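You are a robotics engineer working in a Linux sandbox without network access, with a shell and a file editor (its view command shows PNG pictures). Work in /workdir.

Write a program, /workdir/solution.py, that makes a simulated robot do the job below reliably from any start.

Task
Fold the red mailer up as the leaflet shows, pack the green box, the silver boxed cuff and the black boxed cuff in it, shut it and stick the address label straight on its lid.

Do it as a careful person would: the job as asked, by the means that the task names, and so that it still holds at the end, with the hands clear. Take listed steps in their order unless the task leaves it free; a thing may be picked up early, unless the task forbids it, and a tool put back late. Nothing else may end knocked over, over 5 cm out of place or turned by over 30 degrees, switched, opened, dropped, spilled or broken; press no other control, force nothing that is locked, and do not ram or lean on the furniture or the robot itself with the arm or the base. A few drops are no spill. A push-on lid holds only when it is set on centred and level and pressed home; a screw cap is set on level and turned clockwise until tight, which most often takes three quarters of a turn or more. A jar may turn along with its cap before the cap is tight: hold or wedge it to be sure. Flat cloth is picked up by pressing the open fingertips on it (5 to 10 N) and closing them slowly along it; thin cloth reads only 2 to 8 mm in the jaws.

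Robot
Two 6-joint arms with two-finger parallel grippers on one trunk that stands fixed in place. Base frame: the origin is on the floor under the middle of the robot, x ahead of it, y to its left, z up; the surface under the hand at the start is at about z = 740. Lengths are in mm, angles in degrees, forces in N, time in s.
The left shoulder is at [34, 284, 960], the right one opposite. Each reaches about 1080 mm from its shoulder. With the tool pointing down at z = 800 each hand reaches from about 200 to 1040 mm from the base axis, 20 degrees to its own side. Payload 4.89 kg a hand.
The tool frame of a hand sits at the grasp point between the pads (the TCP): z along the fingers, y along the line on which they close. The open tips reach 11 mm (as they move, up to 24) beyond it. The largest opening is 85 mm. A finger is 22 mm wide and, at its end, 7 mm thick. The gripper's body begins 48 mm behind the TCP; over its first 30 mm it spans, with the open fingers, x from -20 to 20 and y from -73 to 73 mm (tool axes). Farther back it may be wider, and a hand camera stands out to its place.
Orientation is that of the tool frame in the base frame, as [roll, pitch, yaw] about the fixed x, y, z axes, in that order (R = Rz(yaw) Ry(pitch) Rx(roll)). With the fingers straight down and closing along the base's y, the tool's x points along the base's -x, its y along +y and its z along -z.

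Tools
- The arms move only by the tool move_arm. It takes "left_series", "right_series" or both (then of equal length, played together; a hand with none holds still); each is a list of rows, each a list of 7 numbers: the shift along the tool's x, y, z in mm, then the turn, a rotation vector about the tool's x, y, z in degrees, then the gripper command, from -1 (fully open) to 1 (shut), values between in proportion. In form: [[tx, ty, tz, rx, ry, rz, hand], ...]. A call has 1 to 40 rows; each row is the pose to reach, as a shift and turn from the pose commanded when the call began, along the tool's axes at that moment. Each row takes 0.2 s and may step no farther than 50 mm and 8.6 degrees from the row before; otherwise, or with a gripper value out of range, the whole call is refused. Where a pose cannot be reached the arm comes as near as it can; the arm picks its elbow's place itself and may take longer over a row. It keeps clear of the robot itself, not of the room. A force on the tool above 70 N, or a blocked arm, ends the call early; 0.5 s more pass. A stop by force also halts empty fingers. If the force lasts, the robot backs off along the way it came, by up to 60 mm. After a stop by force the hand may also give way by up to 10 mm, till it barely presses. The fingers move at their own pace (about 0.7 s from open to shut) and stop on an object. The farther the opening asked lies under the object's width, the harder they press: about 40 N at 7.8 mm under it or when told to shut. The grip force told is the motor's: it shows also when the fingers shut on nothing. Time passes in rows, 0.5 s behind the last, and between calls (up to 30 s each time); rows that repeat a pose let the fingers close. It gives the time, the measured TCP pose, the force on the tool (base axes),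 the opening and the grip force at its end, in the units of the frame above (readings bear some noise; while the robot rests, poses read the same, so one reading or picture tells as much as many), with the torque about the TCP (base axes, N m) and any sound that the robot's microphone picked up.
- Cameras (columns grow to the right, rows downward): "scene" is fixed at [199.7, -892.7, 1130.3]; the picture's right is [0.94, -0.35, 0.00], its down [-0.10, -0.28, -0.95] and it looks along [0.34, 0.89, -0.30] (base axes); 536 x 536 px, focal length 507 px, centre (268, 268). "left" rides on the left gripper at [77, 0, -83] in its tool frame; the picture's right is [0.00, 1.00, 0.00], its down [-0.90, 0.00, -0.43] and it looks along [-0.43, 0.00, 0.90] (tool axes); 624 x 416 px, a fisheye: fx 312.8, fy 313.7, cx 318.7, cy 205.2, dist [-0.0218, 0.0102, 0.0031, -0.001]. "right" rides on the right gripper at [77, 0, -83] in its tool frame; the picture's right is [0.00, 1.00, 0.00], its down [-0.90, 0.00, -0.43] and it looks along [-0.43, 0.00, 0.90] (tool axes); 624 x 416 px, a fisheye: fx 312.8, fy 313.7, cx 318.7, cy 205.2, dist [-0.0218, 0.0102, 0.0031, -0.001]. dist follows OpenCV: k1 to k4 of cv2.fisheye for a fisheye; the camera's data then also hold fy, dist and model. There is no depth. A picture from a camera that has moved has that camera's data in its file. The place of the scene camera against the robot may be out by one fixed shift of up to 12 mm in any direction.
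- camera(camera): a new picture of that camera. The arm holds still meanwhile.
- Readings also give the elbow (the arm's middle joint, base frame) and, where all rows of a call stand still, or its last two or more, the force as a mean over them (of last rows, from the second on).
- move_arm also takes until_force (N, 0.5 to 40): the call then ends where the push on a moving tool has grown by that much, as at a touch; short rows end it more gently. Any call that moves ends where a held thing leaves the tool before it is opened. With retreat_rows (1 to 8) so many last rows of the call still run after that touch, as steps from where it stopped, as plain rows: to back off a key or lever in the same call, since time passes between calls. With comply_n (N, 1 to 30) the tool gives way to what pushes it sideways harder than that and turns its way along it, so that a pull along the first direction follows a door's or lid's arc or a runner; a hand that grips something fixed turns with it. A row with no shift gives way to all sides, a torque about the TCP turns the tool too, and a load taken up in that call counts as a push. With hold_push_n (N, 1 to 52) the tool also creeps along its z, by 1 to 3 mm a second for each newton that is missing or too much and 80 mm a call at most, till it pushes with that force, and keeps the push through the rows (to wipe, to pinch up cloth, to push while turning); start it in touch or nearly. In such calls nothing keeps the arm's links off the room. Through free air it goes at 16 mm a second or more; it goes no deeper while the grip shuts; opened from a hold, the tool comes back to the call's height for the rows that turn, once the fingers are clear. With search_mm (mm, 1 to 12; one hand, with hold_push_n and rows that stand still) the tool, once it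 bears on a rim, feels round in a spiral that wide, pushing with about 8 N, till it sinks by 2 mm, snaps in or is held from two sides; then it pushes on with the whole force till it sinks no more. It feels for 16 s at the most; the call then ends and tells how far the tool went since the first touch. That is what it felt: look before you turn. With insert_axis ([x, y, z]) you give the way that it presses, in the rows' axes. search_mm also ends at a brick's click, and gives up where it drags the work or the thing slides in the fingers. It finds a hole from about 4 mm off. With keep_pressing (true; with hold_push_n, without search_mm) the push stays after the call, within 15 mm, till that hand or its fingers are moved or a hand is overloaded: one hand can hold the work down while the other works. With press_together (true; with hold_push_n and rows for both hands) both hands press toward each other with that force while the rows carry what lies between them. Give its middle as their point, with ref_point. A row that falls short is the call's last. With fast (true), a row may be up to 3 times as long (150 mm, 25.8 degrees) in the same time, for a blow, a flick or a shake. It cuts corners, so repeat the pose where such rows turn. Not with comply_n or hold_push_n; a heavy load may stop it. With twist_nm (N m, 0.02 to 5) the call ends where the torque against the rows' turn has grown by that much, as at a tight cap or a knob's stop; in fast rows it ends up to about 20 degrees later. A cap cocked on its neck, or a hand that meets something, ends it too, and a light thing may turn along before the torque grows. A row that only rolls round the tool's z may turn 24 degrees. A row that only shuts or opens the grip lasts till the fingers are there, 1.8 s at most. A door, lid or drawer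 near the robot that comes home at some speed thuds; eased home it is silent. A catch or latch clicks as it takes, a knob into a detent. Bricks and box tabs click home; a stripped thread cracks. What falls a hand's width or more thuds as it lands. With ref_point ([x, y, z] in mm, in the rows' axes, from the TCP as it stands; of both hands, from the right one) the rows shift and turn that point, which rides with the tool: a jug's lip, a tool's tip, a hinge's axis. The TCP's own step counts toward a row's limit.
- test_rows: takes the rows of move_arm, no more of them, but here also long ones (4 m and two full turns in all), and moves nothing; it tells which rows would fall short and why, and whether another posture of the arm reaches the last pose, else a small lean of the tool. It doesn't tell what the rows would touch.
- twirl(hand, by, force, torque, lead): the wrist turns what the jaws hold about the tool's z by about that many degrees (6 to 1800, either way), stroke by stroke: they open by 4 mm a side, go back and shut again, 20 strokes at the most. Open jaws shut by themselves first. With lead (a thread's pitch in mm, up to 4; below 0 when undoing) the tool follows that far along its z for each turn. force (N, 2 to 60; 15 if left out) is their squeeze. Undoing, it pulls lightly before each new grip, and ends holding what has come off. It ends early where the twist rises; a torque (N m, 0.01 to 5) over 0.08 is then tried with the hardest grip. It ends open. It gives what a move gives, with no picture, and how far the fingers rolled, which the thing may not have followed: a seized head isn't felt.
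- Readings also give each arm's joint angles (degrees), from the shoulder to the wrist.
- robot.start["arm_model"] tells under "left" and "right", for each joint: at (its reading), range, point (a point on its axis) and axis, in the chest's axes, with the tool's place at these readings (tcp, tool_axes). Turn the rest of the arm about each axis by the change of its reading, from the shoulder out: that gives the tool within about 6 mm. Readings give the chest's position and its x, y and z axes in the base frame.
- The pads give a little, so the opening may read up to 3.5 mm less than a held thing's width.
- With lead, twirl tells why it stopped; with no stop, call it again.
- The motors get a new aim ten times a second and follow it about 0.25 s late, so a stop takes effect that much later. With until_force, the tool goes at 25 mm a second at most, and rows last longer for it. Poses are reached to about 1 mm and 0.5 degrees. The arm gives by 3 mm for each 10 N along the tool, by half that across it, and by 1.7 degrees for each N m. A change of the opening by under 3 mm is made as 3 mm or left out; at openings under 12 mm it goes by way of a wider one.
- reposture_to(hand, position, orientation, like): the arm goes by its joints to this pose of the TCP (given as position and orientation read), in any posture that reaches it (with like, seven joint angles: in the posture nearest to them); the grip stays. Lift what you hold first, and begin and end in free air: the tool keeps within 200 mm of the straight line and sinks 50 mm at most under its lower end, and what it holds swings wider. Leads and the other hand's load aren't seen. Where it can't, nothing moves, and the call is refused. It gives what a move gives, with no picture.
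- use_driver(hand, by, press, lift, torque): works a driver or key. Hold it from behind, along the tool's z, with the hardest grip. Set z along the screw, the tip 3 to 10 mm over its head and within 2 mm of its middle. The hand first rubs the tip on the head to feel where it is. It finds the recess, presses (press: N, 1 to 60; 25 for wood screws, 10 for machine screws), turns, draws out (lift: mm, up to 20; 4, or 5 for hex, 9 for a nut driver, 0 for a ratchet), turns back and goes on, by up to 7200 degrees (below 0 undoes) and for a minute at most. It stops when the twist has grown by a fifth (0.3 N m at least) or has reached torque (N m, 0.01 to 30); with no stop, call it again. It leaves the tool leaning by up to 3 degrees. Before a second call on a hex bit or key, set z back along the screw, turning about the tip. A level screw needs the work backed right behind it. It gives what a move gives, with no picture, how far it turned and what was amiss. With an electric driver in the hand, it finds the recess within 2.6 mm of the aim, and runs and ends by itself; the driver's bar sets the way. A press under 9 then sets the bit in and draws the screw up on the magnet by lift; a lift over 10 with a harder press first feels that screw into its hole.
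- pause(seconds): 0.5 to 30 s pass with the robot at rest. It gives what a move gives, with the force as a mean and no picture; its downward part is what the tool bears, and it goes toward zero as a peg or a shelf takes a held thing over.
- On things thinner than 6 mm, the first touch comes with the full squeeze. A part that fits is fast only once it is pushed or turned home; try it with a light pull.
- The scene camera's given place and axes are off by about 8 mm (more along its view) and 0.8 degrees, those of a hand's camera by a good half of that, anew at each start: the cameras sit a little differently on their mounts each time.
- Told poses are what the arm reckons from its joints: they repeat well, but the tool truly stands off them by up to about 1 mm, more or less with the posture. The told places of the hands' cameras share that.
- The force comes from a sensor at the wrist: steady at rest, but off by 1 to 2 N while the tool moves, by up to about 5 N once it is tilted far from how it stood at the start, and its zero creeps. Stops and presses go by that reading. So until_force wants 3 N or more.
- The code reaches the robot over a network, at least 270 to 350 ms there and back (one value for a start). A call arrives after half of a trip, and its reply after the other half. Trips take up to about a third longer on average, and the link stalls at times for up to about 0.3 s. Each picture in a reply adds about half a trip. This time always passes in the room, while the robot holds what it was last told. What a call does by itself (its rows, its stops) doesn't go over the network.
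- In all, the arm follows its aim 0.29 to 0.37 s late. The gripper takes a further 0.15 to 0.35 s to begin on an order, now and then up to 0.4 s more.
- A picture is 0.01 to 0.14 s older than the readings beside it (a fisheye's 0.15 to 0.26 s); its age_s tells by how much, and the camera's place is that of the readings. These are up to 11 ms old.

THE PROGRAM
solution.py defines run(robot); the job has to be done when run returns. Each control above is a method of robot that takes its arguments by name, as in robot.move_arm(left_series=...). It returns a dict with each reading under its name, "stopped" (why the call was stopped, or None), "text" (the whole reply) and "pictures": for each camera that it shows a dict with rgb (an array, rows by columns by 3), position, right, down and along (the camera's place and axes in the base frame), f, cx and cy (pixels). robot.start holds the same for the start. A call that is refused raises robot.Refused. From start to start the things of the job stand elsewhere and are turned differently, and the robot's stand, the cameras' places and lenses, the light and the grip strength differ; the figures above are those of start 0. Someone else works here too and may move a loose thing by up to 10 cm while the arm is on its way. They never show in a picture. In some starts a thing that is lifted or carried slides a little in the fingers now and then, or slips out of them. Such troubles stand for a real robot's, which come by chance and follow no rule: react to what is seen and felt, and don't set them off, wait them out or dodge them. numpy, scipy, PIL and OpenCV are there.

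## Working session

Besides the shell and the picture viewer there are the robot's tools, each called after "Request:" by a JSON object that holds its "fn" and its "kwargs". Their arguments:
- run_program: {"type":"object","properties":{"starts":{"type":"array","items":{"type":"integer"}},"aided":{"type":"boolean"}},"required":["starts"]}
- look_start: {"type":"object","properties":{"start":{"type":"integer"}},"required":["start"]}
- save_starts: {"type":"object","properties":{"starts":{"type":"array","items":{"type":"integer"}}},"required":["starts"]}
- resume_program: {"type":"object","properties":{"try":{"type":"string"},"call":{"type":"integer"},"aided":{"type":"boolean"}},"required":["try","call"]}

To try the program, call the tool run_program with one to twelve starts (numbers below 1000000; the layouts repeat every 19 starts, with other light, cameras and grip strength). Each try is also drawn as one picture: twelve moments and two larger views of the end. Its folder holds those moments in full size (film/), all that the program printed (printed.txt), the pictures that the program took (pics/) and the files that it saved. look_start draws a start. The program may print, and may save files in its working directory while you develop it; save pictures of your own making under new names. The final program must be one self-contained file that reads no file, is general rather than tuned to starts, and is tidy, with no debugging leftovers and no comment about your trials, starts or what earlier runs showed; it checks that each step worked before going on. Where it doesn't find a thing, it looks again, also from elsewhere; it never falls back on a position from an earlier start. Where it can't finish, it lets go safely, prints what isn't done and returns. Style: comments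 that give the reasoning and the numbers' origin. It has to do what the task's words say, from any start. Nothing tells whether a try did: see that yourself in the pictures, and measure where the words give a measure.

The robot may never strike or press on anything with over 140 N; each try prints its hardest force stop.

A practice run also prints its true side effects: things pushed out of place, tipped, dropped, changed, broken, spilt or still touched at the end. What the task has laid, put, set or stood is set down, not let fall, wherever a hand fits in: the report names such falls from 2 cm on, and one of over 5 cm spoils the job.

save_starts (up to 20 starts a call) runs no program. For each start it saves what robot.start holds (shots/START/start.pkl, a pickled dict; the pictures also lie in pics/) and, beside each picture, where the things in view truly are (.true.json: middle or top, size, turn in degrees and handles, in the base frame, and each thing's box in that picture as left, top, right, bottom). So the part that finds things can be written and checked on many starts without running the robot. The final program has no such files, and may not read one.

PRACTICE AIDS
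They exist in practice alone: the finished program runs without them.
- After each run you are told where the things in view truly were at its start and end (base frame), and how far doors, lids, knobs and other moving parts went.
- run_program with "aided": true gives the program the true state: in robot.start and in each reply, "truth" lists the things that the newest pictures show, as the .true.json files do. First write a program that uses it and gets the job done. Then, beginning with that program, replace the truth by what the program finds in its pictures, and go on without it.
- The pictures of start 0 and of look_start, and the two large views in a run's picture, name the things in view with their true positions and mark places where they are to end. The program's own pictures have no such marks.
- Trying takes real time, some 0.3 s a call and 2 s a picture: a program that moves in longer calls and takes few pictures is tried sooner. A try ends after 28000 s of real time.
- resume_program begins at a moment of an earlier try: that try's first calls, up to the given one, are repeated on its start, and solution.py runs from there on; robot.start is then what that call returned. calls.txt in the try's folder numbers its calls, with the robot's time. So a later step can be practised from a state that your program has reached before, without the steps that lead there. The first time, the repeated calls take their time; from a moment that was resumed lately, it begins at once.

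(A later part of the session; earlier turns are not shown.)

```bash
cd /workdir; cat src/p4.py src/p5.py
```

```text
# -------------------------------------------------------------------------------------------- eyes

class Thing:
    """Something to pack: who fetches it, the fingertip heights to grip it at, and its x, y, yaw."""

    def __init__(self, name, hand, size, heights):
        self.name, self.hand, self.size, self.heights = name, hand, size, heights
        self.place = None
        self.shine = 0.0


class Eyes(Arms):
    """Keeps track of the mailer and finds the loose things."""

    def __init__(self, robot):
        super().__init__(robot)
        self.mounts = {camera: np.zeros(6) for camera in CAMERAS}
        self.gains = {}
        self.place = None
        self.angles = dict.fromkeys(MAILER.creases, 0.0)
        self.green = Thing('green box', 'left', GREEN, (4, 10))
        self.cuffs = [Thing('boxed cuff', 'right', CUFF, (40, 52)) for _ in range(2)]

    @property
    def origin(self):
        return vec(*self.place[:2], TABLE)

    @property
    def axes(self):
        return rot(Z, self.place[2])

    def tip(self, point, R, gap=0, offset=(0, 0)):
        """Waypoint that puts the fingertips' plane, at this offset in it, on a point of the mailer frame."""
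        R = self.axes @ R
        return self.origin + self.axes @ vec(*point) - R @ vec(*offset, tip_reach(gap)), R, gap

    def tip_point(self, hand, offset=(0, 0)):
        position, R = self.pose(hand)
        return (position + R @ vec(*offset, tip_reach(min(85, self.gap(hand)))) - self.origin) @ self.axes

    def local(self, place):
        """A place on the table in the mailer frame."""
        return ((vec(*place[:2], TABLE) - self.origin) @ self.axes)[:2]

    def in_tray(self, place):
        return bool((np.abs(self.local(place)) < (HALF_DEPTH, 113)).all())

    def view(self, camera):
        """A new picture, its colour cast taken out by bringing the table to a set tint."""
        arms = np.vstack([self.arm_points(hand) for hand in HAND.values()])
        view = View(camera, self.robot.camera(camera=camera)['pictures'][camera], self.mounts[camera], arms)
        table = view.rgb[wood(view.rgb) > 0]
        if camera not in self.gains and len(table) > 20000:
            tint = np.median(table, 0)
            self.gains[camera] = (WOOD_TINT * tint[1] / tint).astype(np.float32)
        view.rgb = view.rgb * self.gains.get(camera, 1)
        return view

    def survey(self):
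        """Find the flat blank, and use its known outline to find how each camera sits on its mount."""
        flat = np.zeros(len(MAILER.creases))
        for _ in range(3):
            views = [self.view(camera) for camera in CAMERAS]
            card = np.vstack([v.on_level(np.argwhere(red(v.rgb) > 0)[:, ::-1], 3) for v in views])
            if len(card) > 2000:
                # The middle of the blank's area lies some 70 mm toward the lid from the floor's.
                state = search(MAILER, np.r_[np.median(card, 0)[:2] - (70, 0), 0, flat], views, 180, 45)
                self.place = state[:3]
                # Turning the hands a quarter each way tells a camera's shift from the blank's.
                for yaw, left, right, height, tilt in ((0, 190, -190, 250, 0), (-90, 100, -230, 220, 0),
                                                       (90, 230, -100, 220, 0), (0, 150, -150, 200, -25)):
                    self.play({hand: [self.tip((70, y, height), lean(tilt, 0, yaw), 85)]
                               for hand, y in (('left', left), ('right', right))})
                    views += [self.view('left'), self.view('right')]
                doubt = np.r_[20, 20, 10, flat]
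                state = fit(MAILER, state, doubt, views[:5], (20, 14, 10))
                # The doubts of the mounts are the errors that the data sheet allows.
                mounts = [(self.mounts[camera], np.repeat((12, 0.8) if camera == 'scene' else (4, 0.5), 3))
                          for camera in CAMERAS]
                state = fit(MAILER, state, doubt, views, (16, 12, 8, 5, 3, 2, 2), mounts)
                self.place = state[:3]
                if all(self.agreement(state, [v for v in views if v.name == camera]) > 0.65 for camera in CAMERAS):
                    return
                for mount in self.mounts.values():
                    mount[:] = 0
            self.play({hand: [(vec(520, side * 200, TABLE + 320), DOWN, 85)] for side, hand in HAND.items()})
        raise Trouble('the flat mailer is not to be seen')

    @staticmethod
    def agreement(state, views):
        confirmed, sight = support(MAILER, state, views)
        return confirmed.sum() / (sight.sum() + 30)

    def settle(self, place, views, creases):
        """Fit the mailer near this place, trying the named creases through their whole range."""
        state = np.r_[place, list(self.angles.values())]
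        doubt = np.r_[8, 8, 3, np.full(len(self.angles), 1.0)]
        for crease in ('back', 'lid'):
            doubt[3 + MAILER.creases.index(crease)] = 3
        state = fit(MAILER, state, doubt, views)
        for crease in creases:
            k = 3 + MAILER.creases.index(crease)

            def merit(angle):
                confirmed, sight = support(MAILER, np.r_[state[:k], angle, state[k + 1:]], views, 3)
                return 2 * confirmed.sum() - sight.sum() - 0.05 * abs(angle - self.angles[crease])

            low, high, step = (-70, 131, 5) if 'ear' in crease else (-48, 91, 3) if crease == 'lid' else (-6, 118, 3)
            state[k] = max([state[k], *range(low, high, step)], key=merit)
            doubt[k] = 4
        return fit(MAILER, state, doubt, views, (6, 4, 3, 2, 2)) if creases else state

    def look(self, *creases):
        """Update the mailer's place, and measure the named creases."""
        views = [self.view(camera) for camera in CAMERAS]
        state = self.settle(self.place, views, creases)
        # A true fit has about 0.85 of its outline confirmed; less means it may have been moved.
        if self.agreement(state, views) < 0.72:
            other = self.settle(search(MAILER, state, views, 132, 30)[:3], views, creases)
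            state = max(state, other, key=lambda s: self.agreement(s, views))
            if self.agreement(state, views) < 0.5:
                raise Trouble('the mailer does not look as it should')
        self.place = state[:3]
        self.angles.update({crease: state[3 + MAILER.creases.index(crease)] for crease in creases})

    def check_unmoved(self):
        before = self.place
        self.look()
        if (np.abs(self.place - before) > (12, 12, 4)).any():
            raise Trouble('the mailer has moved')

    def viewpoints(self, hand, near=None):
        """Yield a picture from where the hand is, then from ever more places over its side of the table."""
        yield self.view(hand)
        side = 1 if hand == 'left' else -1
        spots = [] if near is None else [(*near[:2], 0), (near[0] + 60, near[1], 40)]
        spots += [(x, side * y, yaw) for yaw in (0, -60 * side)
                  for x, y in ((540, 300), (400, 330), (700, 330), (560, 500), (480, 120))]
        for x, y, yaw in spots:
            spot = vec(x, y, TABLE + OVER_LID), lean(yaw=yaw), 85
            if self.reaches(hand, spot):
                self.rise(hand, OVER_LID)
                self.move(hand, spot)
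                yield self.view(hand)

    def find(self, thing):
        for view in self.viewpoints(thing.hand, thing.place):
            if thing is self.green:
                places = [vec(*f[1:]) for model in (GREEN_BOX, GREEN_TOP)
                          for f in find_patches(model, GREEN, GREEN[2], view) if f[0] > 0.6
                          and self.in_tray(f[1:]) == (model is GREEN_TOP) and greenness(view, f[1:]) > 0.04][:1]
            else:
                below = self.pose(thing.hand)[0]
                others = [cuff.place for cuff in self.cuffs if cuff is not thing and cuff.place is not None]
                places = [vec(*f[1:]) for f in find_frames(view, below[:2], max(120, below[2] - TABLE))
                          if f[0] > 0.3 and all(np.linalg.norm(f[1:3] - other[:2]) > 40 for other in others)]
            if places:
                near = places[0] if thing.place is None else thing.place
                thing.place = min(places, key=lambda place: np.linalg.norm(place[:2] - near[:2]))
                thing.shine = shine(view, thing.place, thing.size[2])
                return
        raise Trouble(f'the {thing.name} is not to be seen')

    def find_label(self):
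        """The label's x, y and yaw on its feeder. Its x axis points away from the overhanging edge."""
        for view in self.viewpoints('left'):
            for share, x, y, yaw in find_patches(sheet(FEEDER[2]), (LABEL, LABEL), FEEDER[2], view):
                dark, yaw = max((feeder_share(view, (x, y, a)), a) for a in yaw % 90 + vec(-180, -90, 0, 90))
                if share > 0.75 and dark > 0.75:
                    return vec(x, y, yaw)
        raise Trouble('the label is not to be seen')


# ----------------------------------------------------------------------------------------- folding

# Where the mailer is folded: both arms reach all round it, clear of the leaflet and the feeder.
FOLDING_PLACE = vec(500, -170)
# Where it is shut: the left arm can lay the label there while the right one stands over the lid.
LABELLING_PLACE = vec(520, -70)


class Folder(Eyes):
    """A crease springs back to about 0.6 of the farthest fold, less 8 degrees. So each panel that
    has to stay upright is folded to about 165 degrees before it is let go."""

    def hover(self):
        """Bring both hands to where their cameras see the mailer from either side."""
        for hand in HAND.values():
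            self.rise(hand, 200)
        # Across first and then down, since a hand may be above the raised lid.
        self.play({hand: [self.tip((-20, side * 175, z), DOWN) for z in (max(200, self.tip_point(hand)[2]), 200)]
                   for side, hand in HAND.items()})

    def inspect(self, *creases):
        self.hover()
        try:
            self.look(*creases)
        except Trouble:
            self.play({hand: [self.tip((-60, side * 230, OVER_LID), DOWN, 85)] for side, hand in HAND.items()})
            self.look(*dict.fromkeys(('front', 'back', 'lid') + creases))
            self.hover()

    def make_sure(self, limits, step, *arguments):
        """Repeat a step, which skips what is done already, until its creases stand within limits."""
        for _ in range(3):
            try:
                step(*arguments)
                finished = True
            except (Trouble, self.robot.Refused) as trouble:
                print(f'{step.__name__}: {trouble}')
                finished = False
                self.withdraw()
            self.inspect(*limits)
            wrong = {crease: round(self.angles[crease]) for crease, (low, high) in limits.items()
                     if not low <= self.angles[crease] <= high}
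            if finished and not wrong:
                return
            if wrong:
                print(f'{step.__name__}: creases out of place: {wrong}')
        raise Trouble(f'{step.__name__} does not succeed')

    def hold(self, hand, x, y, R, force, height=120):
        """Pin the mailer to the table with shut fingers, which go on pressing until they are moved."""
        self.move(hand, self.tip((x, y, height), R))
        if height > WALL:
            self.check_unmoved()
        corner = 11 * abs(R[2, 0]) + 7 * abs(R[2, 1])
        self.move(hand, self.tip((x, y, 14 + corner), R))
        if not self.move(hand, self.tip((x, y, -6), R), until_force=5):
            raise Trouble('no table is felt under the mailer')
        self.press(hand, force, keep_pressing=True)
        self.check_unmoved()

    def hold_floor(self, side):
        """Pin the floor with the far hand, to work on this side."""
        R = lean(0, -8 * side, 90 * side)
        self.recentre(FOLDING_PLACE)
        self.play({HAND[side]: [self.tip((-20, side * 230, 150), DOWN)],
                   HAND[-side]: [self.tip((-5, -side * 75, 130), R)]})
        self.hold(HAND[-side], 0, -side * 55, R, 30)

    def slope(self):
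        """The lid's slope from upright; it is 90 degrees when the lid is shut."""
        return self.angles['back'] + self.angles['lid'] - 90

    def on_lid(self, slope, along, y=0, inside=0):
        (c, s), (cw, sw) = cos_sin(slope), cos_sin(self.angles['back'])
        return vec(HALF_DEPTH + WALL * cw - along * s - inside * c, y, 1.5 + WALL * sw + along * c - inside * s)

    def on_tuck(self, hand, slope, fold, gap=0, out=0):
        """Jaws on the tuck flap, 32 mm from its crease. The left hand leans out to turn with the flap."""
        flap = rot(Y, -slope - fold)
        R = flap @ lean(0, 35 if hand == 'left' else -12, 90)
        point = self.on_lid(slope, LID, 5 if hand == 'left' else 0) + 32 * flap[:, 2] - out * R[:, 2]
        return *self.tip(point, R)[:2], gap

    def take_tuck(self, hand):
        """Pinch the tuck flap from above and bring the lid upright."""
        slope, fold = self.slope(), self.angles['tuck']
        self.rise(hand, OVER_LID)
        self.move(hand, self.on_tuck(hand, slope, fold, 85, 80))
        self.check_unmoved()
        self.move(hand, self.on_tuck(hand, slope, fold, 85))
        self.move(hand, jaws(20))
        self.pinch(hand)
        self.angles.update(back=90, lid=-1, tuck=1)
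        self.move(hand, self.on_tuck(hand, 0, 0), step=10)

    def hold_lid(self, side):
        """Pin the mailer by pressing down on its upright lid, which also holds the back wall upright."""
        self.take_tuck(HAND[side])
        self.press(HAND[side], 20, keep_pressing=True)
        self.check_unmoved()

    def release_lid(self, side):
        hand = HAND[side]
        self.move(hand, (self.pose(hand)[0] + Z, None, None))
        self.move(hand, jaws(60), STAY)
        self.move(hand, self.on_tuck(hand, 0, 0, 60, 90), self.tip((20, side * 230, OVER_LID), DOWN))
        self.angles['lid'] = -13

    def slide(self, hand, x, y):
        """Move the hand so that the mailer, if it follows, comes to lie here, square to the robot."""
        position, R, _ = self.aim[hand]
        back = self.axes.T
        self.move(hand, (vec(x, y, TABLE) + back @ (position - self.origin), back @ R, None), step=20, turn=3)
        self.place = vec(x, y, 0)

    def recentre(self, goal):
        """Drag the mailer by its raised front wall if it is not where the arms need it."""
        def at(height, gap=40):
            return self.tip((-HALF_DEPTH, -35, height), lean(yaw=90), gap)

        for _ in range(3):
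            if np.linalg.norm(self.place[:2] - goal) < 10 and abs(self.place[2]) < 2.5:
                return
            self.move('right', at(180), at(95))
            self.check_unmoved()
            if not self.move('right', at(54), until_force=4):
                self.move('right', at(54, 16), step=3)
                self.pinch('right')
                self.slide('right', *goal)
< truncated lines 303-312 >
        if upright[0, 0] > 0:
            upright = frame(-Z, -inward)
        outer = -np.sign(inward @ upright[:, 1]) / 2

        def at(distance, height, tilt=3.5, gap=78):
            R = rot(np.cross(Z, inward), -tilt) @ upright
            return self.tip(edge + inward * distance + Z * height, R, gap, (0, outer * gap))

        def push(since):
            return (since - self.force(hand)) @ self.axes @ inward

        self.move(hand, at(-10, 120))
        # The pad's friction lifts the edge once it bears on it with 4 N or more.
        for preload in (4, 5.5, 7) if self.angles[crease] < 9 else ():
            self.move(hand, at(-10, 8))
            free = self.force(hand)
            self.move(hand, at(-10, -6), until_force=3)
            level = self.tip_point(hand, (0, outer * 78))[2] + 0.3
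            self.move(hand, at(-7, level + 0.8), at(-4, level))
            distance, clear = -4, self.force(hand)
            while push(clear) < preload and distance < 12:
                distance += 1
                self.move(hand, at(distance, level))
            self.move(hand, *[at(distance + radius - (radius - 1.5 * share) * c, level + (radius - 1.5 * share) * s)
                              for share in (1 / 3, 2 / 3, 1) for c, s in [cos_sin(arc * share)]])
            if push(free) > 2:
                break
            self.move(hand, at(-10, 60))
        self.move(hand, at(-8, 0.6 * radius, 12), at(-10, 20, 30), at(-4, 7, 40))
        return at

    def raise_back(self):
        """Fold the back wall by its lid: pinch the right wing and carry the lid over the floor."""
        if self.angles['back'] > 20:
            return
        along = 68

        def wing(wall, lid, fold, gap=0, slant=35, out=0):
            """Jaws on the wing, with the wall and the lid at these slopes and the wing folded so far."""
            (cw, sw), (cl, sl), (cf, sf) = cos_sin(wall), cos_sin(lid), cos_sin(fold)
            up_lid, normal = vec(cl, 0, sl), vec(-sl, 0, cl)
            outward = normal * sf - Y * cf
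            z = -(np.array([outward, up_lid]).T @ cos_sin(slant))
            point = vec(HALF_DEPTH + WALL * cw, -102, 1.5 + WALL * sw) + along * up_lid + 39 * outward - out * z
            return self.origin + self.axes @ point, self.axes @ frame(z, Y * sf + normal * cf), gap

        self.play({'left': [self.tip((200, 120, 200), DOWN)], 'right': [self.tip((200, -150, 200), DOWN, 78)]})
        self.hold('left', 226, 20, lean(0, 10), 20)
        at = self.lift_edge('right', 'right wing', vec(226, -168, 0), Y, 66)
        self.angles['right wing'] = 15
        self.rise('left', 60)
        self.hold('left', -44, 20, lean(-20, 10, -30), 30, 60)
        self.move('right', at(14, 7, 40), at(24, 10, 30),
                  wing(0, 0, 75, 78, 15, -4), wing(0, 0, 78, 50), wing(0, 0, 80, 16))
        self.pinch('right')
        self.angles['right wing'] = 79
        # With the wing in hand, slide the blank square and away from the leaflet.
        self.rise('left', 60)
        self.move('left', self.tip((-20, 120, 200), DOWN))
        self.look()
        self.slide('right', max(self.place[0] - 15, min(self.place[0], 380)), FOLDING_PLACE[1] - 5)
        self.look()
        self.hold('left', -44, 20, lean(-20, 10, -30), 30)
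        # The wing unfolds on the way, which keeps the wrist within its range.
        self.move('right', *[wing(*k) for k in (
            (15, 15, 76), (30, 30, 68), (45, 44, 56), (60, 58, 42), (75, 68, 27), (90, 78, 12),
            (103, 83, 5), (115, 88, 0), (135, 96, -8), (150, 100, -15), (163, 100, -15))])
        self.press('right', 33, self.axes @ vec(-0.2, 0, -1), 10)
        along += (self.pose('right')[0] - wing(163, 100, -15)[0])[2]
        self.move('right', *[wing(*k) for k in (
            (160, 100, -15), (145, 98, -12), (130, 92, -8), (110, 80, 0), (90, 63, 0))])
        self.move('left', self.tip((-50, 25, 60), lean(-20, 10, -30)), self.tip((-30, 120, 200), DOWN))
        self.move('right', wing(90, 63, 0, 50), STAY, wing(90, 63, 0, 50, out=70))
        self.angles.update({'back': 82, 'lid': -29, 'right wing': 1, 'left back ear': -36, 'right back ear': -36})

    def push_back(self):
        """Push the mailer out by its back wall, so that the front wall can be reached from outside."""
        def at(x, height):
            return self.tip((x, 0, height), lean(-20), 80, (-11, 0))

        self.move('left', at(40, 120))
        self.check_unmoved()
        self.move('left', at(50, 14), at(HALF_DEPTH, 14))
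        self.slide('left', max(FOLDING_PLACE[0], self.place[0] + 5), self.place[1])
        self.move('left', at(45, 16), at(20, 120))

    def raise_front(self):
        """Raise the front wall by its left ear, then push it over from outside."""
        def ear(wall, fold, gap=0, slant=40, out=0):
            (cw, sw), (cf, sf) = cos_sin(wall), cos_sin(fold)
            up_wall, normal = vec(-cw, 0, sw), vec(sw, 0, cw)
            outward = Y * cf + normal * sf
            z = -(np.array([outward, up_wall]).T @ cos_sin(slant))
            point = vec(-HALF_DEPTH, 110, 1.5) + 52 * up_wall + 39 * outward - out * z
            return self.origin + self.axes @ point, self.axes @ frame(z, Y * sf - normal * cf), gap

        def push(wall, radius=62):
            c, s = cos_sin(wall)
            R = lean(-np.interp(wall, (120, 170), (42, 25)), np.interp(wall, (90, 150), (0, 15)), -90)
            return self.tip((-HALF_DEPTH - radius * c - 1.5 * s, 60, 1.5 + radius * s - 1.5 * c), R, 0, (0, 7))

        if self.angles['front'] > 85:
            return
        if self.angles['front'] < 28:
            self.play({'left': [self.tip((-100, 140, 150), DOWN, 78)],
                       'right': [self.tip((-20, -230, 190), DOWN), self.tip((-105, -30, 130), lean(0, -10))]})
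            self.hold('right', -105, -20, lean(0, -10), 20)
            at = self.lift_edge('left', 'left front ear', vec(-100, 170, 0), -Y, 60)
            self.angles['left front ear'] = 15
            self.rise('right', 60)
            self.hold('right', 36, -45, lean(-8, -6), 35, 60)
            self.move('left', at(14, 7, 40), at(24, 10, 30), ear(0, 75, 78, 15, -2), ear(0, 78, 50), ear(0, 80, 16))
            self.pinch('left')
            self.move('left', *[ear(*k) for k in (
                (15, 78), (30, 72), (45, 62), (60, 50), (75, 35), (88, 20), (98, 6), (98, 6),
                (88, -8), (80, -22), (80, -22), (68, -5))])
            self.move('left', ear(68, -5, 50), STAY, ear(68, -5, 50, out=70))
        else:
            self.hold('right', 36, -45, lean(-8, -6), 35)
        self.move('left', self.tip((-150, 200, 130), lean(-20, 20)), self.tip((-180, 120, 100), lean(-35, 10, -70)),
                  push(25, 120), push(25, 70), *map(push, (38, 50, 60, *range(70, 126, 5))))
        # The last part presses the ears flat on the table; a loaded fingertip has to slide slowly.
        self.move('left', *map(push, range(128, 161, 2)))
        self.press('left', 35, self.axes @ vec(0.1, 0, -1), 8)
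        self.move('left', *[push(wall, 64) for wall in (155, 140, 125, 110, 95, 80)], push(70, 110))
        self.angles.update({'front': 92, 'left front ear': -41, 'right front ear': -41})

    def fold_ear(self, side, end):
        """Sweep an ear inward with the shut fingers. end is +1 at the back and -1 at the front."""
        hand = HAND[side]

        def at(fold, height=24, radius=47):
            c, s = cos_sin(fold)
            along, normal = vec(-end * s, side * c, 0), vec(end * c, side * s, 0)
            # The hand leans away from the walls, and at the back also from the lid's wing.
            if end > 0:
                R = lean(np.interp(fold, (-20, 40, 130, 170), (12, 0, -10, -11)),
                         side * np.interp(fold, (0, 45, 90, 130, 170), (53, 46, 36, 24, 10)))
            else:
                R = rot(Z, -side * np.clip(fold, -45, 0)) @ lean(
                    np.interp(fold, (0, 50, 130, 170), (-14, 0, 10, 11)),
                    side * np.interp(fold, (-20, 50, 90, 130, 170), (0, 34, 36, 24, 10)))
            point = vec(end * HALF_DEPTH, side * 110, height) + radius * along + clearance(R, normal) * normal
            return self.tip(point, R)

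        if end > 0:
            behind = (70, 260, 130), (132, 215, 60), (132, 146, 24), (110, 150, 24), (90, 155, 24)
            self.move(hand, *[self.tip((x, side * y, z), lean(8, side * 53)) for x, y, z in behind], step=30)
        else:
            self.move(hand, at(-20, 110, 100), at(-64, 100, 52), at(-62, 24, 52))
        self.move(hand, *map(at, range(0 if end > 0 else -50, 171, 10)), step=30)
        self.move(hand, at(150), at(130), at(105), at(80), at(70, 24, 55), at(70, 110, 90))

    def fold_ears(self, side):
        ears = {end: f'{HAND[side]} {name} ear' for end, name in ((1, 'back'), (-1, 'front'))}
        self.hold_floor(side)
        for end, ear in ears.items():
            if self.angles[ear] < 75:
                self.fold_ear(side, end)
                self.angles[ear] = 87

    def straighten_walls(self):
        """Folding the ears has pushed both walls outward; bring them upright again."""
        def front(x, height):
            return self.tip((x, -75, height), lean(-12, -10), 0, (-11, 0))

        def top(wall, lid, behind=11, up=-18):
            """Fingertips behind the tuck flap's edge, which is 201 mm up the lid."""
            (cw, sw), (cl, sl) = cos_sin(wall), cos_sin(wall + lid)
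            return self.tip((HALF_DEPTH + WALL * cw + 201.5 * cl + behind, -65, 1.5 + WALL * sw + 201.5 * sl + up), DOWN)

        self.hold_floor(-1)
        self.move('right', front(-100, 120), front(-100, 45), front(-72, 45), front(-63, 45), STAY,
                  front(-72, 45), front(-100, 45), front(-100, 120))
        now = self.angles['back'], self.angles['lid']
        self.move('right', self.tip((-60, -200, 200), DOWN), self.tip((40, -200, 300), DOWN),
                  top(*now, 30, 80), top(*now, 30))
        self.move('right', *[top(*k) for k in np.linspace(now, (92, -18), 6)], top(92, -4), STAY, step=20)
        self.move('right', top(92, -18, 14), top(92, -18, 14, 50), self.tip((40, -200, OVER_LID), DOWN))
        self.angles.update(front=91, back=87, lid=-17)

    def fold_side(self, side):
        """Stand a side wall up, roll its inner part over the ears and latch it in the floor."""
        hand = HAND[side]

        def upper(slope, radius):
            """The back of the inner finger against the wall, this far out from the floor's crease."""
            c, s = cos_sin(slope)
            return self.tip((0, side * (113 + radius * c), radius * s), lean(0, side * 45), 66, (0, -side * 36.5))

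        def astride(y, height, tilt, gap):
            """The outer finger's pad against the wall, while the inner one rolls the rest over."""
            return self.tip((0, side * y, height), lean(0, side * tilt), gap, (0, side * gap / 2))

        rest = self.angles[f'{hand} outer']
        if rest < 80:
            self.clicks = 0
        self.recentre(FOLDING_PLACE)
        self.move(hand, self.tip((-20, side * 230, 150), DOWN))
        self.hold_lid(-side)
        if rest < 20:
            at = self.lift_edge(hand, f'{hand} inner', vec(0, side * 277, 0), -side * Y, 80, 40)

            def under(slope, radius, tilt=35, gap=78):
                c, s = cos_sin(slope)
                return at(164 - radius * c, radius * s, tilt, gap)

            # After a first fold past upright the wall rests at 45 degrees, with room under it.
            self.move(hand, at(14, 7, 40), at(26, 18, 40), under(20, 135, 40), under(35, 130, 40), under(50, 125),
                      under(65, 122), under(80, 120), under(95, 118), under(106, 113, gap=45))
            self.move(hand, under(95, 118, gap=45), under(85, 122), under(65, 130), under(50, 150), under(45, 190, 40))
        if self.angles[f'{hand} inner'] < 45:
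            self.move(hand, upper(40, 165), upper(45, 125), upper(60, 118), upper(75, 116))
            self.move(hand, upper(90, 115), upper(105, 113))
        else:
            # A wall that was rolled but not latched has sprung out as a hook: pass the inner finger over it.
            arc = [astride(117 + 55 * c, 55 * s, 55, 85) for slope in np.linspace(rest - 12, 90, 5)
                   for c, s in [cos_sin(slope)]]
            self.move(hand, astride(225, 75, 55, 85), *arc, step=15)
        self.angles.update({f'{hand} outer': 50, f'{hand} rim': 35, f'{hand} inner': 65})
        self.move(hand, astride(117, 60, 42, 64))
        self.move(hand, *[astride(116, height, tilt, gap) for height, tilt, gap in (
            (62, 25, 58), (58, 12, 52), (52, 4, 46), (46, 0, 38), (46, 0, 38))])
        self.latch(side)
        self.angles.update({f'{hand} outer': 90, f'{hand} rim': 92, f'{hand} inner': 88,
                            f'{hand} front ear': 90, f'{hand} back ear': 90})

    def latch(self, side):
        """Close the jaws on the double wall with the palm on its rim, then press the tabs home.

        The tabs rub on the floor before they reach their slots, and jam if the finger bears them
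        down. So the hand rises while it swings the inner wall out, and goes down only afterward.
        """
        hand = HAND[side]
        self.move(hand, *[self.tip((0, side * 116.5, height), DOWN, gap, (0, side * gap / 2)) for height, gap in (
            (26, 38), (28, 30), (30, 24), (32, 19), (34, 15), (34, 15))], step=5)
        if self.gap(hand) > 24:
            raise Trouble('the inner wall does not go in')
        for x in (0, 15, -15):
            self.move(hand, self.tip((x, side * 109.5, 28), DOWN, 15), self.tip((x, side * 109.5, 6), DOWN, 15), step=5)
            self.move(hand, jaws(0))
            # The pinch brings the tabs over their slots but takes most of the push, so ease it under load.
            self.move(hand, *[STAY] * 6, *[jaws(14)] * 8, hold_push_n=45)
            self.move(hand, self.tip((x, side * 109.5, 28), DOWN, 14))
            if self.clicks:
                break
        self.move(hand, jaws(24))
        self.rise(hand, 130)
        self.release_lid(-side)
        if not self.clicks:
            raise Trouble('the tabs do not click')

    def fold_tray(self):
        self.inspect()
        self.make_sure({'back': (70, 100), 'lid': (-45, 5), 'right wing': (-6, 40)}, self.raise_back)
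        self.make_sure({}, self.push_back)
        self.make_sure({'front': (85, 100)}, self.raise_front)
        for side, hand in HAND.items():
            self.make_sure({'front': (65, 100), 'back': (55, 100), 'lid': (-45, 5), f'{hand} back ear': (75, 105),
                            f'{hand} front ear': (75, 105)}, self.fold_ears, side)
        self.make_sure({'front': (86, 97), 'back': (79, 97), 'lid': (-35, 5)}, self.straighten_walls)
        for side in (-1, 1):
            self.make_sure({f'{HAND[side]} outer': (84, 96), 'back': (70, 100), 'lid': (-35, 10)}, self.fold_side, side)
```

```bash
cd /workdir; cat src/p6.py; cat src/dbg.py; cat dev/sumlog.py
```

```text
# ----------------------------------------------------------------------------------------- packing

class Packer(Folder):
    """Things are carried 15 mm over the table where they can be, so that a slip does no harm."""

    def plan_grip(self, thing):
        """Orientation, width between the jaws and fingertip height of a grip that the arm can reach.

        Close to the robot's body the hand has to lean away from it, about its closing direction.
        """
        length, width, top = thing.size
        floor = 3 if self.in_tray(thing.place) else 0
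        for tilt in (0, 15, 25):
            for across, turn in [(width, 0)] + [(length, 90)] * (tilt > 0 and length < 70):
                yaw = (thing.place[2] + turn + 90) % 180 - 90
                for height in floor + 0.2 * tilt + vec(*thing.heights):
                    for R in (lean(yaw=yaw), lean(yaw=yaw - np.copysign(180, yaw))):
                        R = rot(R[:, 1], tilt * np.sign(R[1, 1])) @ R
                        position, now, gap = self.aim[thing.hand]
                        if self.reaches(thing.hand, (position, blend(now, R, 0.5), gap), *[
                                (vec(*thing.place[:2], TABLE + z) - R[:, 2] * tip_reach(across), R, gap)
                                for z in (top + 50, height - 2)]):
                            return R, across, height
        raise Trouble(f'the {thing.name} is out of reach')

    def grasp(self, thing):
        """Look, come close, look again in case the thing was moved meanwhile, and grip it."""
        hand, top = thing.hand, thing.size[2]
        margin = 24
        for _ in range(6):
            self.rise(hand, top + 125)
            # The camera is on the robot's side of the hand, so it also sees from farther out.
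            for out in (0, 50, 100):
                above = vec(thing.place[0] + out, thing.place[1], TABLE + top + 125), None, min(85, thing.size[1] + 24)
                if self.reaches(hand, (above[0], self.aim[hand][1], above[2])):
                    self.move(hand, (vec(*above[0][:2], self.aim[hand][0][2]), None, above[2]), above)
                    break
            self.find(thing)
            x, y = self.local(thing.place)
            if self.angles['front'] > 80 and abs(x) < 130 and 113 < abs(y) < 190:
                # There is no room for the hand between the thing and the tray: draw the tray away.
                self.hover()
                self.recentre(self.place[:2] - (0, np.sign(y) * (215 - abs(y))))
                continue
            R, across, height = self.plan_grip(thing)
            planned, opening = thing.place, min(85, across + margin)

            def at(z):
                return vec(*thing.place[:2], TABLE + z) - R[:, 2] * tip_reach(across), R, opening

            def approach():
                self.move(hand, at(self.aim[hand][0][2] - TABLE - tip_reach(across)), at(top + 15), step=25)

            approach()
            self.find(thing)
            if np.linalg.norm(thing.place[:2] - planned[:2]) > 8:
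                continue
            approach()
            if self.move(hand, at(height), until_force=4):
                # A finger has met a neighbour: go again with the jaws less wide.
                margin = 10
                continue
            # 6 mm under the width makes about 30 N.
            self.move(hand, jaws(across - 6), STAY)
            if abs(self.gap(hand) - across) < 3.5:
                return across
            self.move(hand, jaws(opening), STAY)
        raise Trouble(f'the {thing.name} cannot be gripped')

    def bring(self, thing, route):
        """Carry a thing through the legs of (x, y, lift, yaw) that route yields, and set it down.

        route is told whether the hand is upright. Returns False if the thing slipped out on the way.
        """
        hand, across = thing.hand, self.grasp(thing)
        position, R, _ = self.aim[hand]
        offset = position - vec(*thing.place[:2], TABLE + 3 * self.in_tray(thing.place))
        # The thing looks the same after half a turn; count its yaw as near the hand's as can be.
        hand_yaw = lean_of(R)[2]
        yaw = hand_yaw + (thing.place[2] - hand_yaw + 90) % 180 - 90
        if across == thing.size[1]:
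            yaw = hand_yaw

        def carry(leg, **options):
            turns = [rot(Z, (yaw if goal[3] is None else goal[3]) - yaw) for goal in leg]
            touched = self.move(hand, *[(vec(*goal[:2], TABLE + goal[2]) + turn @ offset, turn @ R, None)
                                        for goal, turn in zip(leg, turns)], **options)
            if self.gap(hand) < across - 4:
                raise Slip(f'the {thing.name} slipped out')
            return touched

        def lower(goal):
            """Go down until something bears the thing, and tell how high over the table that is."""
            if not carry([(*goal[:2], -10, goal[3])], until_force=4):
                raise Trouble(f'nothing bears the {thing.name}')
            return self.pose(hand)[0][2] - offset[2] - TABLE

        self.carrying = hand, thing.name
        try:
            carry([(*thing.place[:2], 15, None)], step=5)
            for leg in route(R[2, 2] < -0.99):
                carry(leg, step=25)
            if lower(leg[-1]) > 20:
                # It has shifted in the fingers and met a wall: take it back, to be gripped anew.
                carry(leg[::-1], step=25)
                lower(leg[0])
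            self.move(hand, jaws(across + 12), STAY)
            arrived = True
        except Slip as slip:
            print(slip)
            arrived = False
        self.carrying = None
        thing.place = vec(*self.pose(hand)[0][:2], 0)
        self.rise(hand, 175)
        return arrived

    def free_spots(self):
        """Two bare spots of table beyond the blank's right flap, for the cuffs to wait on."""
        self.move('right', (vec(580, -560, TABLE + 300), DOWN, 85))
        view, around = self.view('right'), np.linspace(-55, 55, 12)
        spots = []
        for spot in ((540, -630), (690, -630), (390, -630), (540, -760), (690, -760)):
            rgb = view.sample(view.project(grid((*spot, 0), around, around, 0)))
            if np.sum(wood(rgb) > 0) > max(40, 0.85 * np.sum(black(rgb) < 0)):
                spots.append(spot)
        if len(spots) < 2:
            raise Trouble('there is no room to put the cuffs aside')
        return sorted(spots[:2])

    def clear_table(self):
        """The cuffs stand where the right arm has to fold, so they are put aside first."""
        self.play({hand: [(vec(520, side * 300, TABLE + 280), DOWN, 85)] for side, hand in HAND.items()})
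        for cuff in self.cuffs:
            self.find(cuff)
        # Near goes to near, and the outer cuff first, so that neither crosses the other's way.
        plan = zip(sorted(self.cuffs, key=lambda cuff: cuff.place[0]), self.free_spots())
        for cuff, spot in sorted(plan, key=lambda pair: pair[0].place[1]):
            if not any(self.bring(cuff, lambda upright: [[(*spot, 15, 0)]]) for _ in range(4)):
                raise Trouble('a cuff keeps slipping')
            self.find(cuff)
        self.cuffs.sort(key=lambda cuff: -cuff.shine)
        self.cuffs[0].name, self.cuffs[1].name = 'silver boxed cuff', 'black boxed cuff'

    def put_in(self, thing, x, y):
        """Set a thing at this spot of the tray's floor, its length along x, and see that it is there."""
        side = 1 if thing.hand == 'left' else -1

        def spot(x, y, lift):
            return *(self.origin + self.axes @ vec(x, y, 0))[:2], lift, self.place[2]

        def route(upright):
            here = self.local(thing.place)
            if not upright:
                # A leaning hand does not fit the tray: set the thing down where it can be taken upright.
                yield [spot(-60, side * 300, 15)]
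                return
            start = (*thing.place[:2], 98, None)
            if side * here[1] > 220:
                # Straight inward first, past the other cuff, and then up beside the tray.
                yield [spot(here[0], side * min(side * here[1], 350), 15), spot(-10, side * 250, 15)]
                start = spot(-10, side * 250, 98)
                self.look()
            yield [start, spot(x, y, 98)]

        for _ in range(5):
            if self.bring(thing, route):
                self.find(thing)
                self.look()
                askew = (thing.place[2] - self.place[2] + 90) % 180 - 90
                # A shorter thing has that much more room along the tray's depth.
                if (np.abs((*(self.local(thing.place) - (x, y)), askew)) < (51 - thing.size[0] / 2, 6, 8)).all():
                    self.rise(thing.hand, 200)
                    self.move(thing.hand, self.tip((-20, side * 230, 200), DOWN, 85))
                    return
        raise Trouble(f'the {thing.name} does not get into its place')

    def pack(self):
        """The green box in the middle and a cuff on either side, clear of the wings and the tuck flap."""
        self.recentre(FOLDING_PLACE)
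        self.move('left', (vec(420, 330, TABLE + 260), DOWN, 85))
        self.find(self.green)
        self.put_in(self.green, 12, 0)
        for cuff, y in zip(self.cuffs, (54, -54)):
            self.put_in(cuff, 11, y)




# ============================================================ development only
import json, traceback, time as _time, inspect as _inspect
np.set_printoptions(precision=1, suppress=True, linewidth=200)
def note(*a):
    with open('log.txt', 'a') as f: print(*a, file=f)

class Proxy:
    def __init__(s, r): s.r = r; s.start = r.start; s.Refused = r.Refused; s.last = r.start; s.T = {}; s.n = 0
    def where(s):
        names = [f.function for f in _inspect.stack(0)[2:]]
        return '/'.join(n for n in names[::-1] if n not in ('_run_module_as_main', '_run_code', 'run', '<module>', 'wrapped', 'move', 'play', 'make_sure', '<listcomp>', '<genexpr>', 'view', 'main', '_run'))[-70:]
    def move_arm(s, **kw):
        r = s.last = s.r.move_arm(**kw); s.n += 1
        opts = {k: v for k, v in kw.items() if not k.endswith('series') and k != 'insert_axis'}
        for h in ('left', 'right'):
            if h + '_series' in kw:
                note(f"  t={r['time_s']:.1f} {s.where()} {h[0]} n={len(kw[h+'_series'])} p={vec(*r[h+'_position'])} F={vec(*r[h+'_force'])} gap={r[h+'_finger_gap']:.1f} {opts or ''} {(r['stopped'] or '')[:60]} {'CLICK' if 'click' in r['text'] else ''} {'THUD' if 'thud' in r['text'] else ''}")
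        return r
    def test_rows(s, **kw):
        r = s.r.test_rows(**kw); s.n += 1
        if 'every row is in reach' not in r['text']: note('   test', s.where(), r['text'][:160].replace('\n', ' '))
        return r
    def camera(s, camera):
        r = s.r.camera(camera=camera); T = r.get('truth', []); s.n += 1
        for t in T: s.T[t['name'].replace('red mailer ', '') + (str(t['centre']) if 'cuff' in t['name'] else '')] = t
        with open('truth.jsonl', 'a') as f:
            print(json.dumps(dict(tag=s.where(), cam=camera, truth=T, **{k: v for k, v in s.last.items() if k.startswith(('left_', 'right_', 'time'))})), file=f)
        return r

def _ab(n): return ''.join(w[0] for w in n.split())

def dump(job, tag):
    st = dict(tag=tag, time=job.reply['time_s'], n=job.robot.n, place=None if job.place is None else list(map(float, job.place)), angles={k: float(v) for k, v in job.angles.items()},
              mounts={k: v.tolist() for k, v in job.mounts.items()}, gains={k: v.tolist() for k, v in job.gains.items()},
              things=[(t.name, None if t.place is None else list(map(float, t.place)), float(t.shine)) for t in [job.green] + job.cuffs])
    with open('state.jsonl', 'a') as f: print(json.dumps(st), file=f)

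def restore(job, st):
    job.place = None if st['place'] is None else vec(*st['place']); job.angles.update(st['angles'])
    for k, v in st['mounts'].items(): job.mounts[k][:] = v
    job.gains = {k: np.array(v, np.float32) for k, v in st['gains'].items()}
    for t, (n, p, sh) in zip([job.green] + job.cuffs, st['things']): t.name, t.place, t.shine = n, None if p is None else vec(*p), sh

def _wrap(cls, name, before=None, after=None):
    f = getattr(cls, name)
    def wrapped(self, *a, **k):
        if before: before(self, name, a)
        try: r = f(self, *a, **k)
        except Trouble as e:
            note(f'!! {name}{a if name != "make_sure" else ""}: {e}')
            raise
        if after: after(self, name, a, r)
        return r
    wrapped.__name__ = name
    setattr(cls, name, wrapped)

def _step(job, name, a):
    tag = name + ' ' + ' '.join(getattr(x, 'name', str(x)) for x in a if not callable(x))
    note(f"== {tag} t={job.reply['time_s']:.1f} call={job.robot.n}"); dump(job, tag)

def _looked(job, name, a, r):
    T = dict(job.robot.T); m = T.get('red mailer'); job.robot.T.clear()
    err = m and job.place - vec(*m['centre'][:2], m['yaw'] + 90)
    note(f"LOOK t={job.reply['time_s']:.1f} place={job.place} err={err} tilt={m and m['tilt']} agree={job._agree:.2f} seen:", ' '.join(f"{_ab(c)}={job.angles[c]:.0f}" for c in a), '| true:',
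         ' '.join(f"{_ab(n)}={t['now']:.0f}" for n, t in sorted(T.items()) if 'now' in t and abs(t['now']) > .5))

def _found(job, name, a, r):
    t = a[0]; best = None
    for n, k in job.robot.T.items():
        if 'cuff' in n or 'green' in n:
            c = k.get('centre') or k.get('top'); d = t.place[:2] - c[:2]
            if best is None or np.linalg.norm(d) < np.linalg.norm(best[1]): best = n, d, (t.place[2] - k.get('yaw', 0) + 90) % 180 - 90
    note(f"FIND t={job.reply['time_s']:.1f} {t.name} {t.place} shine={t.shine:.2f} ->", best and f'{best[0][:10]} err={best[1]} {best[2]:.1f}'); job.robot.T.clear()

def _label(job, name, a, r):
    k = [t for n, t in job.robot.T.items() if 'label' in n and 'feeder' not in n]
    note(f"LABEL t={job.reply['time_s']:.1f} {name} {r} true", [(t['name'], t.get('centre') or t.get('top'), t.get('yaw')) for t in k])

_agreement = Eyes.agreement
def _ag(state, views):
    Eyes._agree = _agreement(state, views)
    return Eyes._agree
Eyes.agreement = staticmethod(_ag); Eyes._agree = 0
for _n in ('survey',): _wrap(Eyes, _n, _step, _looked)
_wrap(Eyes, 'look', None, _looked); _wrap(Eyes, 'find', None, _found); _wrap(Eyes, 'find_label', None, _label); _wrap(Labeller, 'label_on_lid', None, _label)
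for _c, _ns in ((Folder, 'fold_tray raise_back push_back raise_front fold_ears straighten_walls fold_side latch'), (Packer, 'clear_table pack put_in bring'),
                (Shutter, 'shut fold_wing fold_tuck shut_lid'), (Labeller, 'label peel stick')):
    for _n in _ns.split(): _wrap(_c, _n, _step)
def show(job, tag='', cams=('scene',), only=None):
    job.robot.T.clear()
    for c in cams: job.robot.camera(c)
    T = job.robot.T; m = T.get('red mailer')
    print(tag, job.reply['time_s'], '|', m and (m['centre'], m['yaw'] + 90, m['tilt']), ' '.join(f"{_ab(n)}={t['now']:.0f}" for n, t in sorted(T.items()) if 'now' in t and abs(t['now']) > .5 and (not only or _ab(n) in only)),
          '| F', job.force('left'), job.force('right'), f"gap {job.gap('left'):.1f} {job.gap('right'):.1f}")
_run = run
RESUME = None
def run(robot):
    p = Proxy(robot)
    try:
        if RESUME:
            p.start = {'arm_model': RESUME[2], **p.start}; job = Labeller(p); restore(job, RESUME[0]); globals()['job'] = job; exec(RESUME[1], globals())
        else: _run(p)
    except Exception:
        print(traceback.format_exc()[-1500:])
    print('end', p.last['time_s'], 'calls', p.n)
"""sumlog.py RUNGLOB: the worst vision errors and anything odd"""
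import sys,glob,re,numpy as np
for d in sorted(glob.glob(f'/workdir/runs/{sys.argv[1]}*'),key=lambda d:(d.split('_start')[0],int(d.split('start')[-1]))):
    try: L=open(d+'/log.txt').read().splitlines()
    except FileNotFoundError: continue
    print('#',d.split('/')[-1]); step=''; worst=np.zeros(3); ag=1
    for l in L:
        if l.startswith('=='): step=l[3:].split(' t=')[0]
        if l.startswith('!!') or 'THUD' in l: print('  ',step,'|',l[:150])
        if l.startswith('LOOK'):
            m=re.search(r'err=\[(.*?)\]',l); a=float(re.search(r'agree=([\d.]+)',l)[1]); ag=min(ag,a); t=re.search(r't=([\d.]+)',l)[1]
            if m:
                e=np.array(m[1].split(),float); e[2]=(e[2]+45)%90-45; worst=np.where(abs(e)>abs(worst),e,worst)
                if (abs(e)>(3,3,1.2)).any(): print('  ',step,t,'err',e,'agree',a)
            if a<.6: print('  ',step,t,'agree',a)
            seen=dict(re.findall(r'(\w+)=(-?\d+)',l.split('seen:')[1].split('|')[0])); true=dict(re.findall(r'(\w+)=(-?\d+)',l.split('true:')[1]))
            for k,v in seen.items():
                tk={'f':'fw','b':'bw','rw':'rlw','lw':'llw','t':'tf','ro':'row','lo':'low'}.get(k,k)
                if tk in true and abs(int(v)-int(true[tk]))>5: print('  ',step,t,k,v,'true',true[tk])
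        if l.startswith('FIND'):
            m=re.search(r'err=\[(.*?)\] (\S+)',l)
            if m and (np.abs(np.array(m[1].split()+[m[2]],float))>(4,4,3)).any(): print('  ',step,'|',l[:130])
    print('   worst',worst,'agree',ag,'shine',[re.search(r'shine=(\S+)',l)[1] for l in L if l.startswith('FIND') and 'cuff' in l.split('->')[0]][:10])
    for l in L[::-1]:
        if l.startswith('LABEL'): print('  ',l[:130]); break
```

```bash
cd /workdir; python dev/sumlog.py 089 | cut -c1-220
```

```text
# 089_start3
   raise_front  | !! raise_front(): stopped in row 3 (right hand): the force on the tool passed its limit at 70 N (the readings are from after the stop); the commanded 
   worst [-2.1  1.2  0.7] agree 0.7 shine ['0.56', '1.00', '0.59', '0.63', '0.55', '1.01', '1.02', '0.94', '0.97', '0.92']
   LABEL t=1143.3 label_on_lid [ 506.  -102.7    0.7] true [('address label', [506.0, -102.0, 820.0], -90.0)]
# 089_start4
   worst [ 1.9 -1.6 -0.4] agree 0.72 shine ['0.62', '1.17', '0.62', '0.60', '0.58', '1.00', '1.01', '0.88', '0.91', '0.86']
   LABEL t=1121.9 label_on_lid [ 506.4 -102.     2. ] true [('address label', [505.0, -101.0, 820.0], -88.0)]
# 089_start6
   fold_tuck  986.7 t 44 true 57
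   worst [2.5 1.6 0.7] agree 0.69 shine ['0.62', '1.15', '0.61', '0.77', '0.57', '0.97', '1.09', '0.93', '0.95', '0.88']
   LABEL t=1164.3 label_on_lid [ 504.7 -102.1    0.1] true [('address label', [503.0, -102.0, 820.0], -91.0)]
# 089_start8
   bring boxed cuff | FIND t=64.0 boxed cuff [ 652.4 -232.6  166. ] shine=0.80 -> boxed cuff err=[ 2.4 32.4] 1.0
   raise_front  | !! raise_front(): stopped in row 3 (right hand): the force on the tool passed its limit at 70 N (the readings are from after the stop); the commanded 
   latch -1 | !! latch(-1,): the inner wall does not go in
   latch -1 | !! fold_side(-1,): the inner wall does not go in
   latch -1 | !! fold_tray(): the left hand cannot reach its goal
   worst [ 1.5  1.7 -0.5] agree 0.72 shine ['0.58', '0.95', '0.59', '0.58', '0.56', '0.97', '0.80', '0.93', '0.89', '0.90']
# 089_start10
   fold_wing 1 833.1 lw 99 true 92
   worst [-1.3  2.1  0.7] agree 0.69 shine ['1.07', '0.89', '0.58', '0.53', '0.57', '0.97', '0.83', '0.92', '0.91', '0.89']
   LABEL t=1111.9 label_on_lid [ 507.5 -102.4    1.5] true [('address label', [508.0, -102.0, 820.0], -89.0)]
# 089_start11
   worst [ 1.7 -1.7  0.5] agree 0.73 shine ['1.02', '0.64', '1.02', '1.03', '0.92', '0.71', '0.70', '0.59', '0.94', '0.90']
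   LABEL t=1089.2 label_on_lid [ 505.  -100.9    1.5] true [('address label', [504.0, -99.0, 820.0], -89.0)]
# 089_start12
   raise_back  | !! look(): the mailer does not look as it should
   raise_back  | !! raise_back(): the mailer does not look as it should
   raise_back  193.4 rw 47 true 80
   raise_back  228.0 err [1.4 3.2 0.5] agree 0.62
   worst [ 1.5  3.2 -0.6] agree 0.62 shine ['0.75', '1.04', '0.57', '0.69', '0.54', '0.95', '0.81', '0.89', '0.90', '0.87']
   LABEL t=1202.2 label_on_lid [ 511.  -100.     1.4] true [('address label', [511.0, -100.0, 820.0], -89.0)]
# 089_start13
   worst [1.3 1.4 0.6] agree 0.71 shine ['1.21', '0.63', '0.63', '0.92', '0.59', '1.04', '1.01', '0.91', '0.95', '0.90']
   LABEL t=1105.8 label_on_lid [ 507.9 -103.7    2.7] true [('address label', [508.0, -103.0, 820.0], -88.0)]
# 089_start15
   bring boxed cuff | FIND t=43.0 boxed cuff [ 651.7 -500.9   94. ] shine=0.76 -> boxed cuff err=[3.7 4.1] -2.0
   raise_front  | !! raise_front(): stopped in row 3 (right hand): the force on the tool passed its limit at 70 N (the readings are from after the stop); the commanded 
   worst [1.9 1.5 0.7] agree 0.74 shine ['0.95', '0.67', '0.92', '0.76', '0.86', '0.81', '0.85', '0.61', '0.80', '0.59']
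   LABEL t=1153.4 label_on_lid [ 509.6 -100.     1.2] true [('address label', [509.0, -99.0, 820.0], -89.0)]
# 089_start16
   bring silver boxed cuff | !! look(): the mailer does not look as it should
   bring silver boxed cuff | !! put_in(<<run_path>.Thing object at 0x7fef760942d0>, 11, 54): the mailer does not look as it should
   bring silver boxed cuff | !! pack(): the mailer does not look as it should
   worst [1.1 1.9 0.8] agree 0.71 shine ['0.61', '0.96', '0.60', '0.53', '0.56', '0.95', '0.80', '0.84', '0.87', '0.83']
# 089_start17
   worst [-1.3  1.   0.7] agree 0.74 shine ['0.64', '0.93', '0.61', '0.64', '0.57', '0.92', '0.82', '0.89', '0.89', '0.86']
   LABEL t=1115.5 label_on_lid [ 504.3 -101.8    1.2] true [('address label', [504.0, -101.0, 820.0], -89.0)]
# 089_start18
   worst [-0.9  2.2  0.7] agree 0.67 shine ['0.66', '0.89', '0.91', '1.10', '0.88', '0.67', '0.85', '0.61', '0.90', '0.88']
   LABEL t=1098.2 label_on_lid [ 506.3 -102.3    2.6] true [('address label', [506.0, -102.0, 820.0], -88.0)]
```

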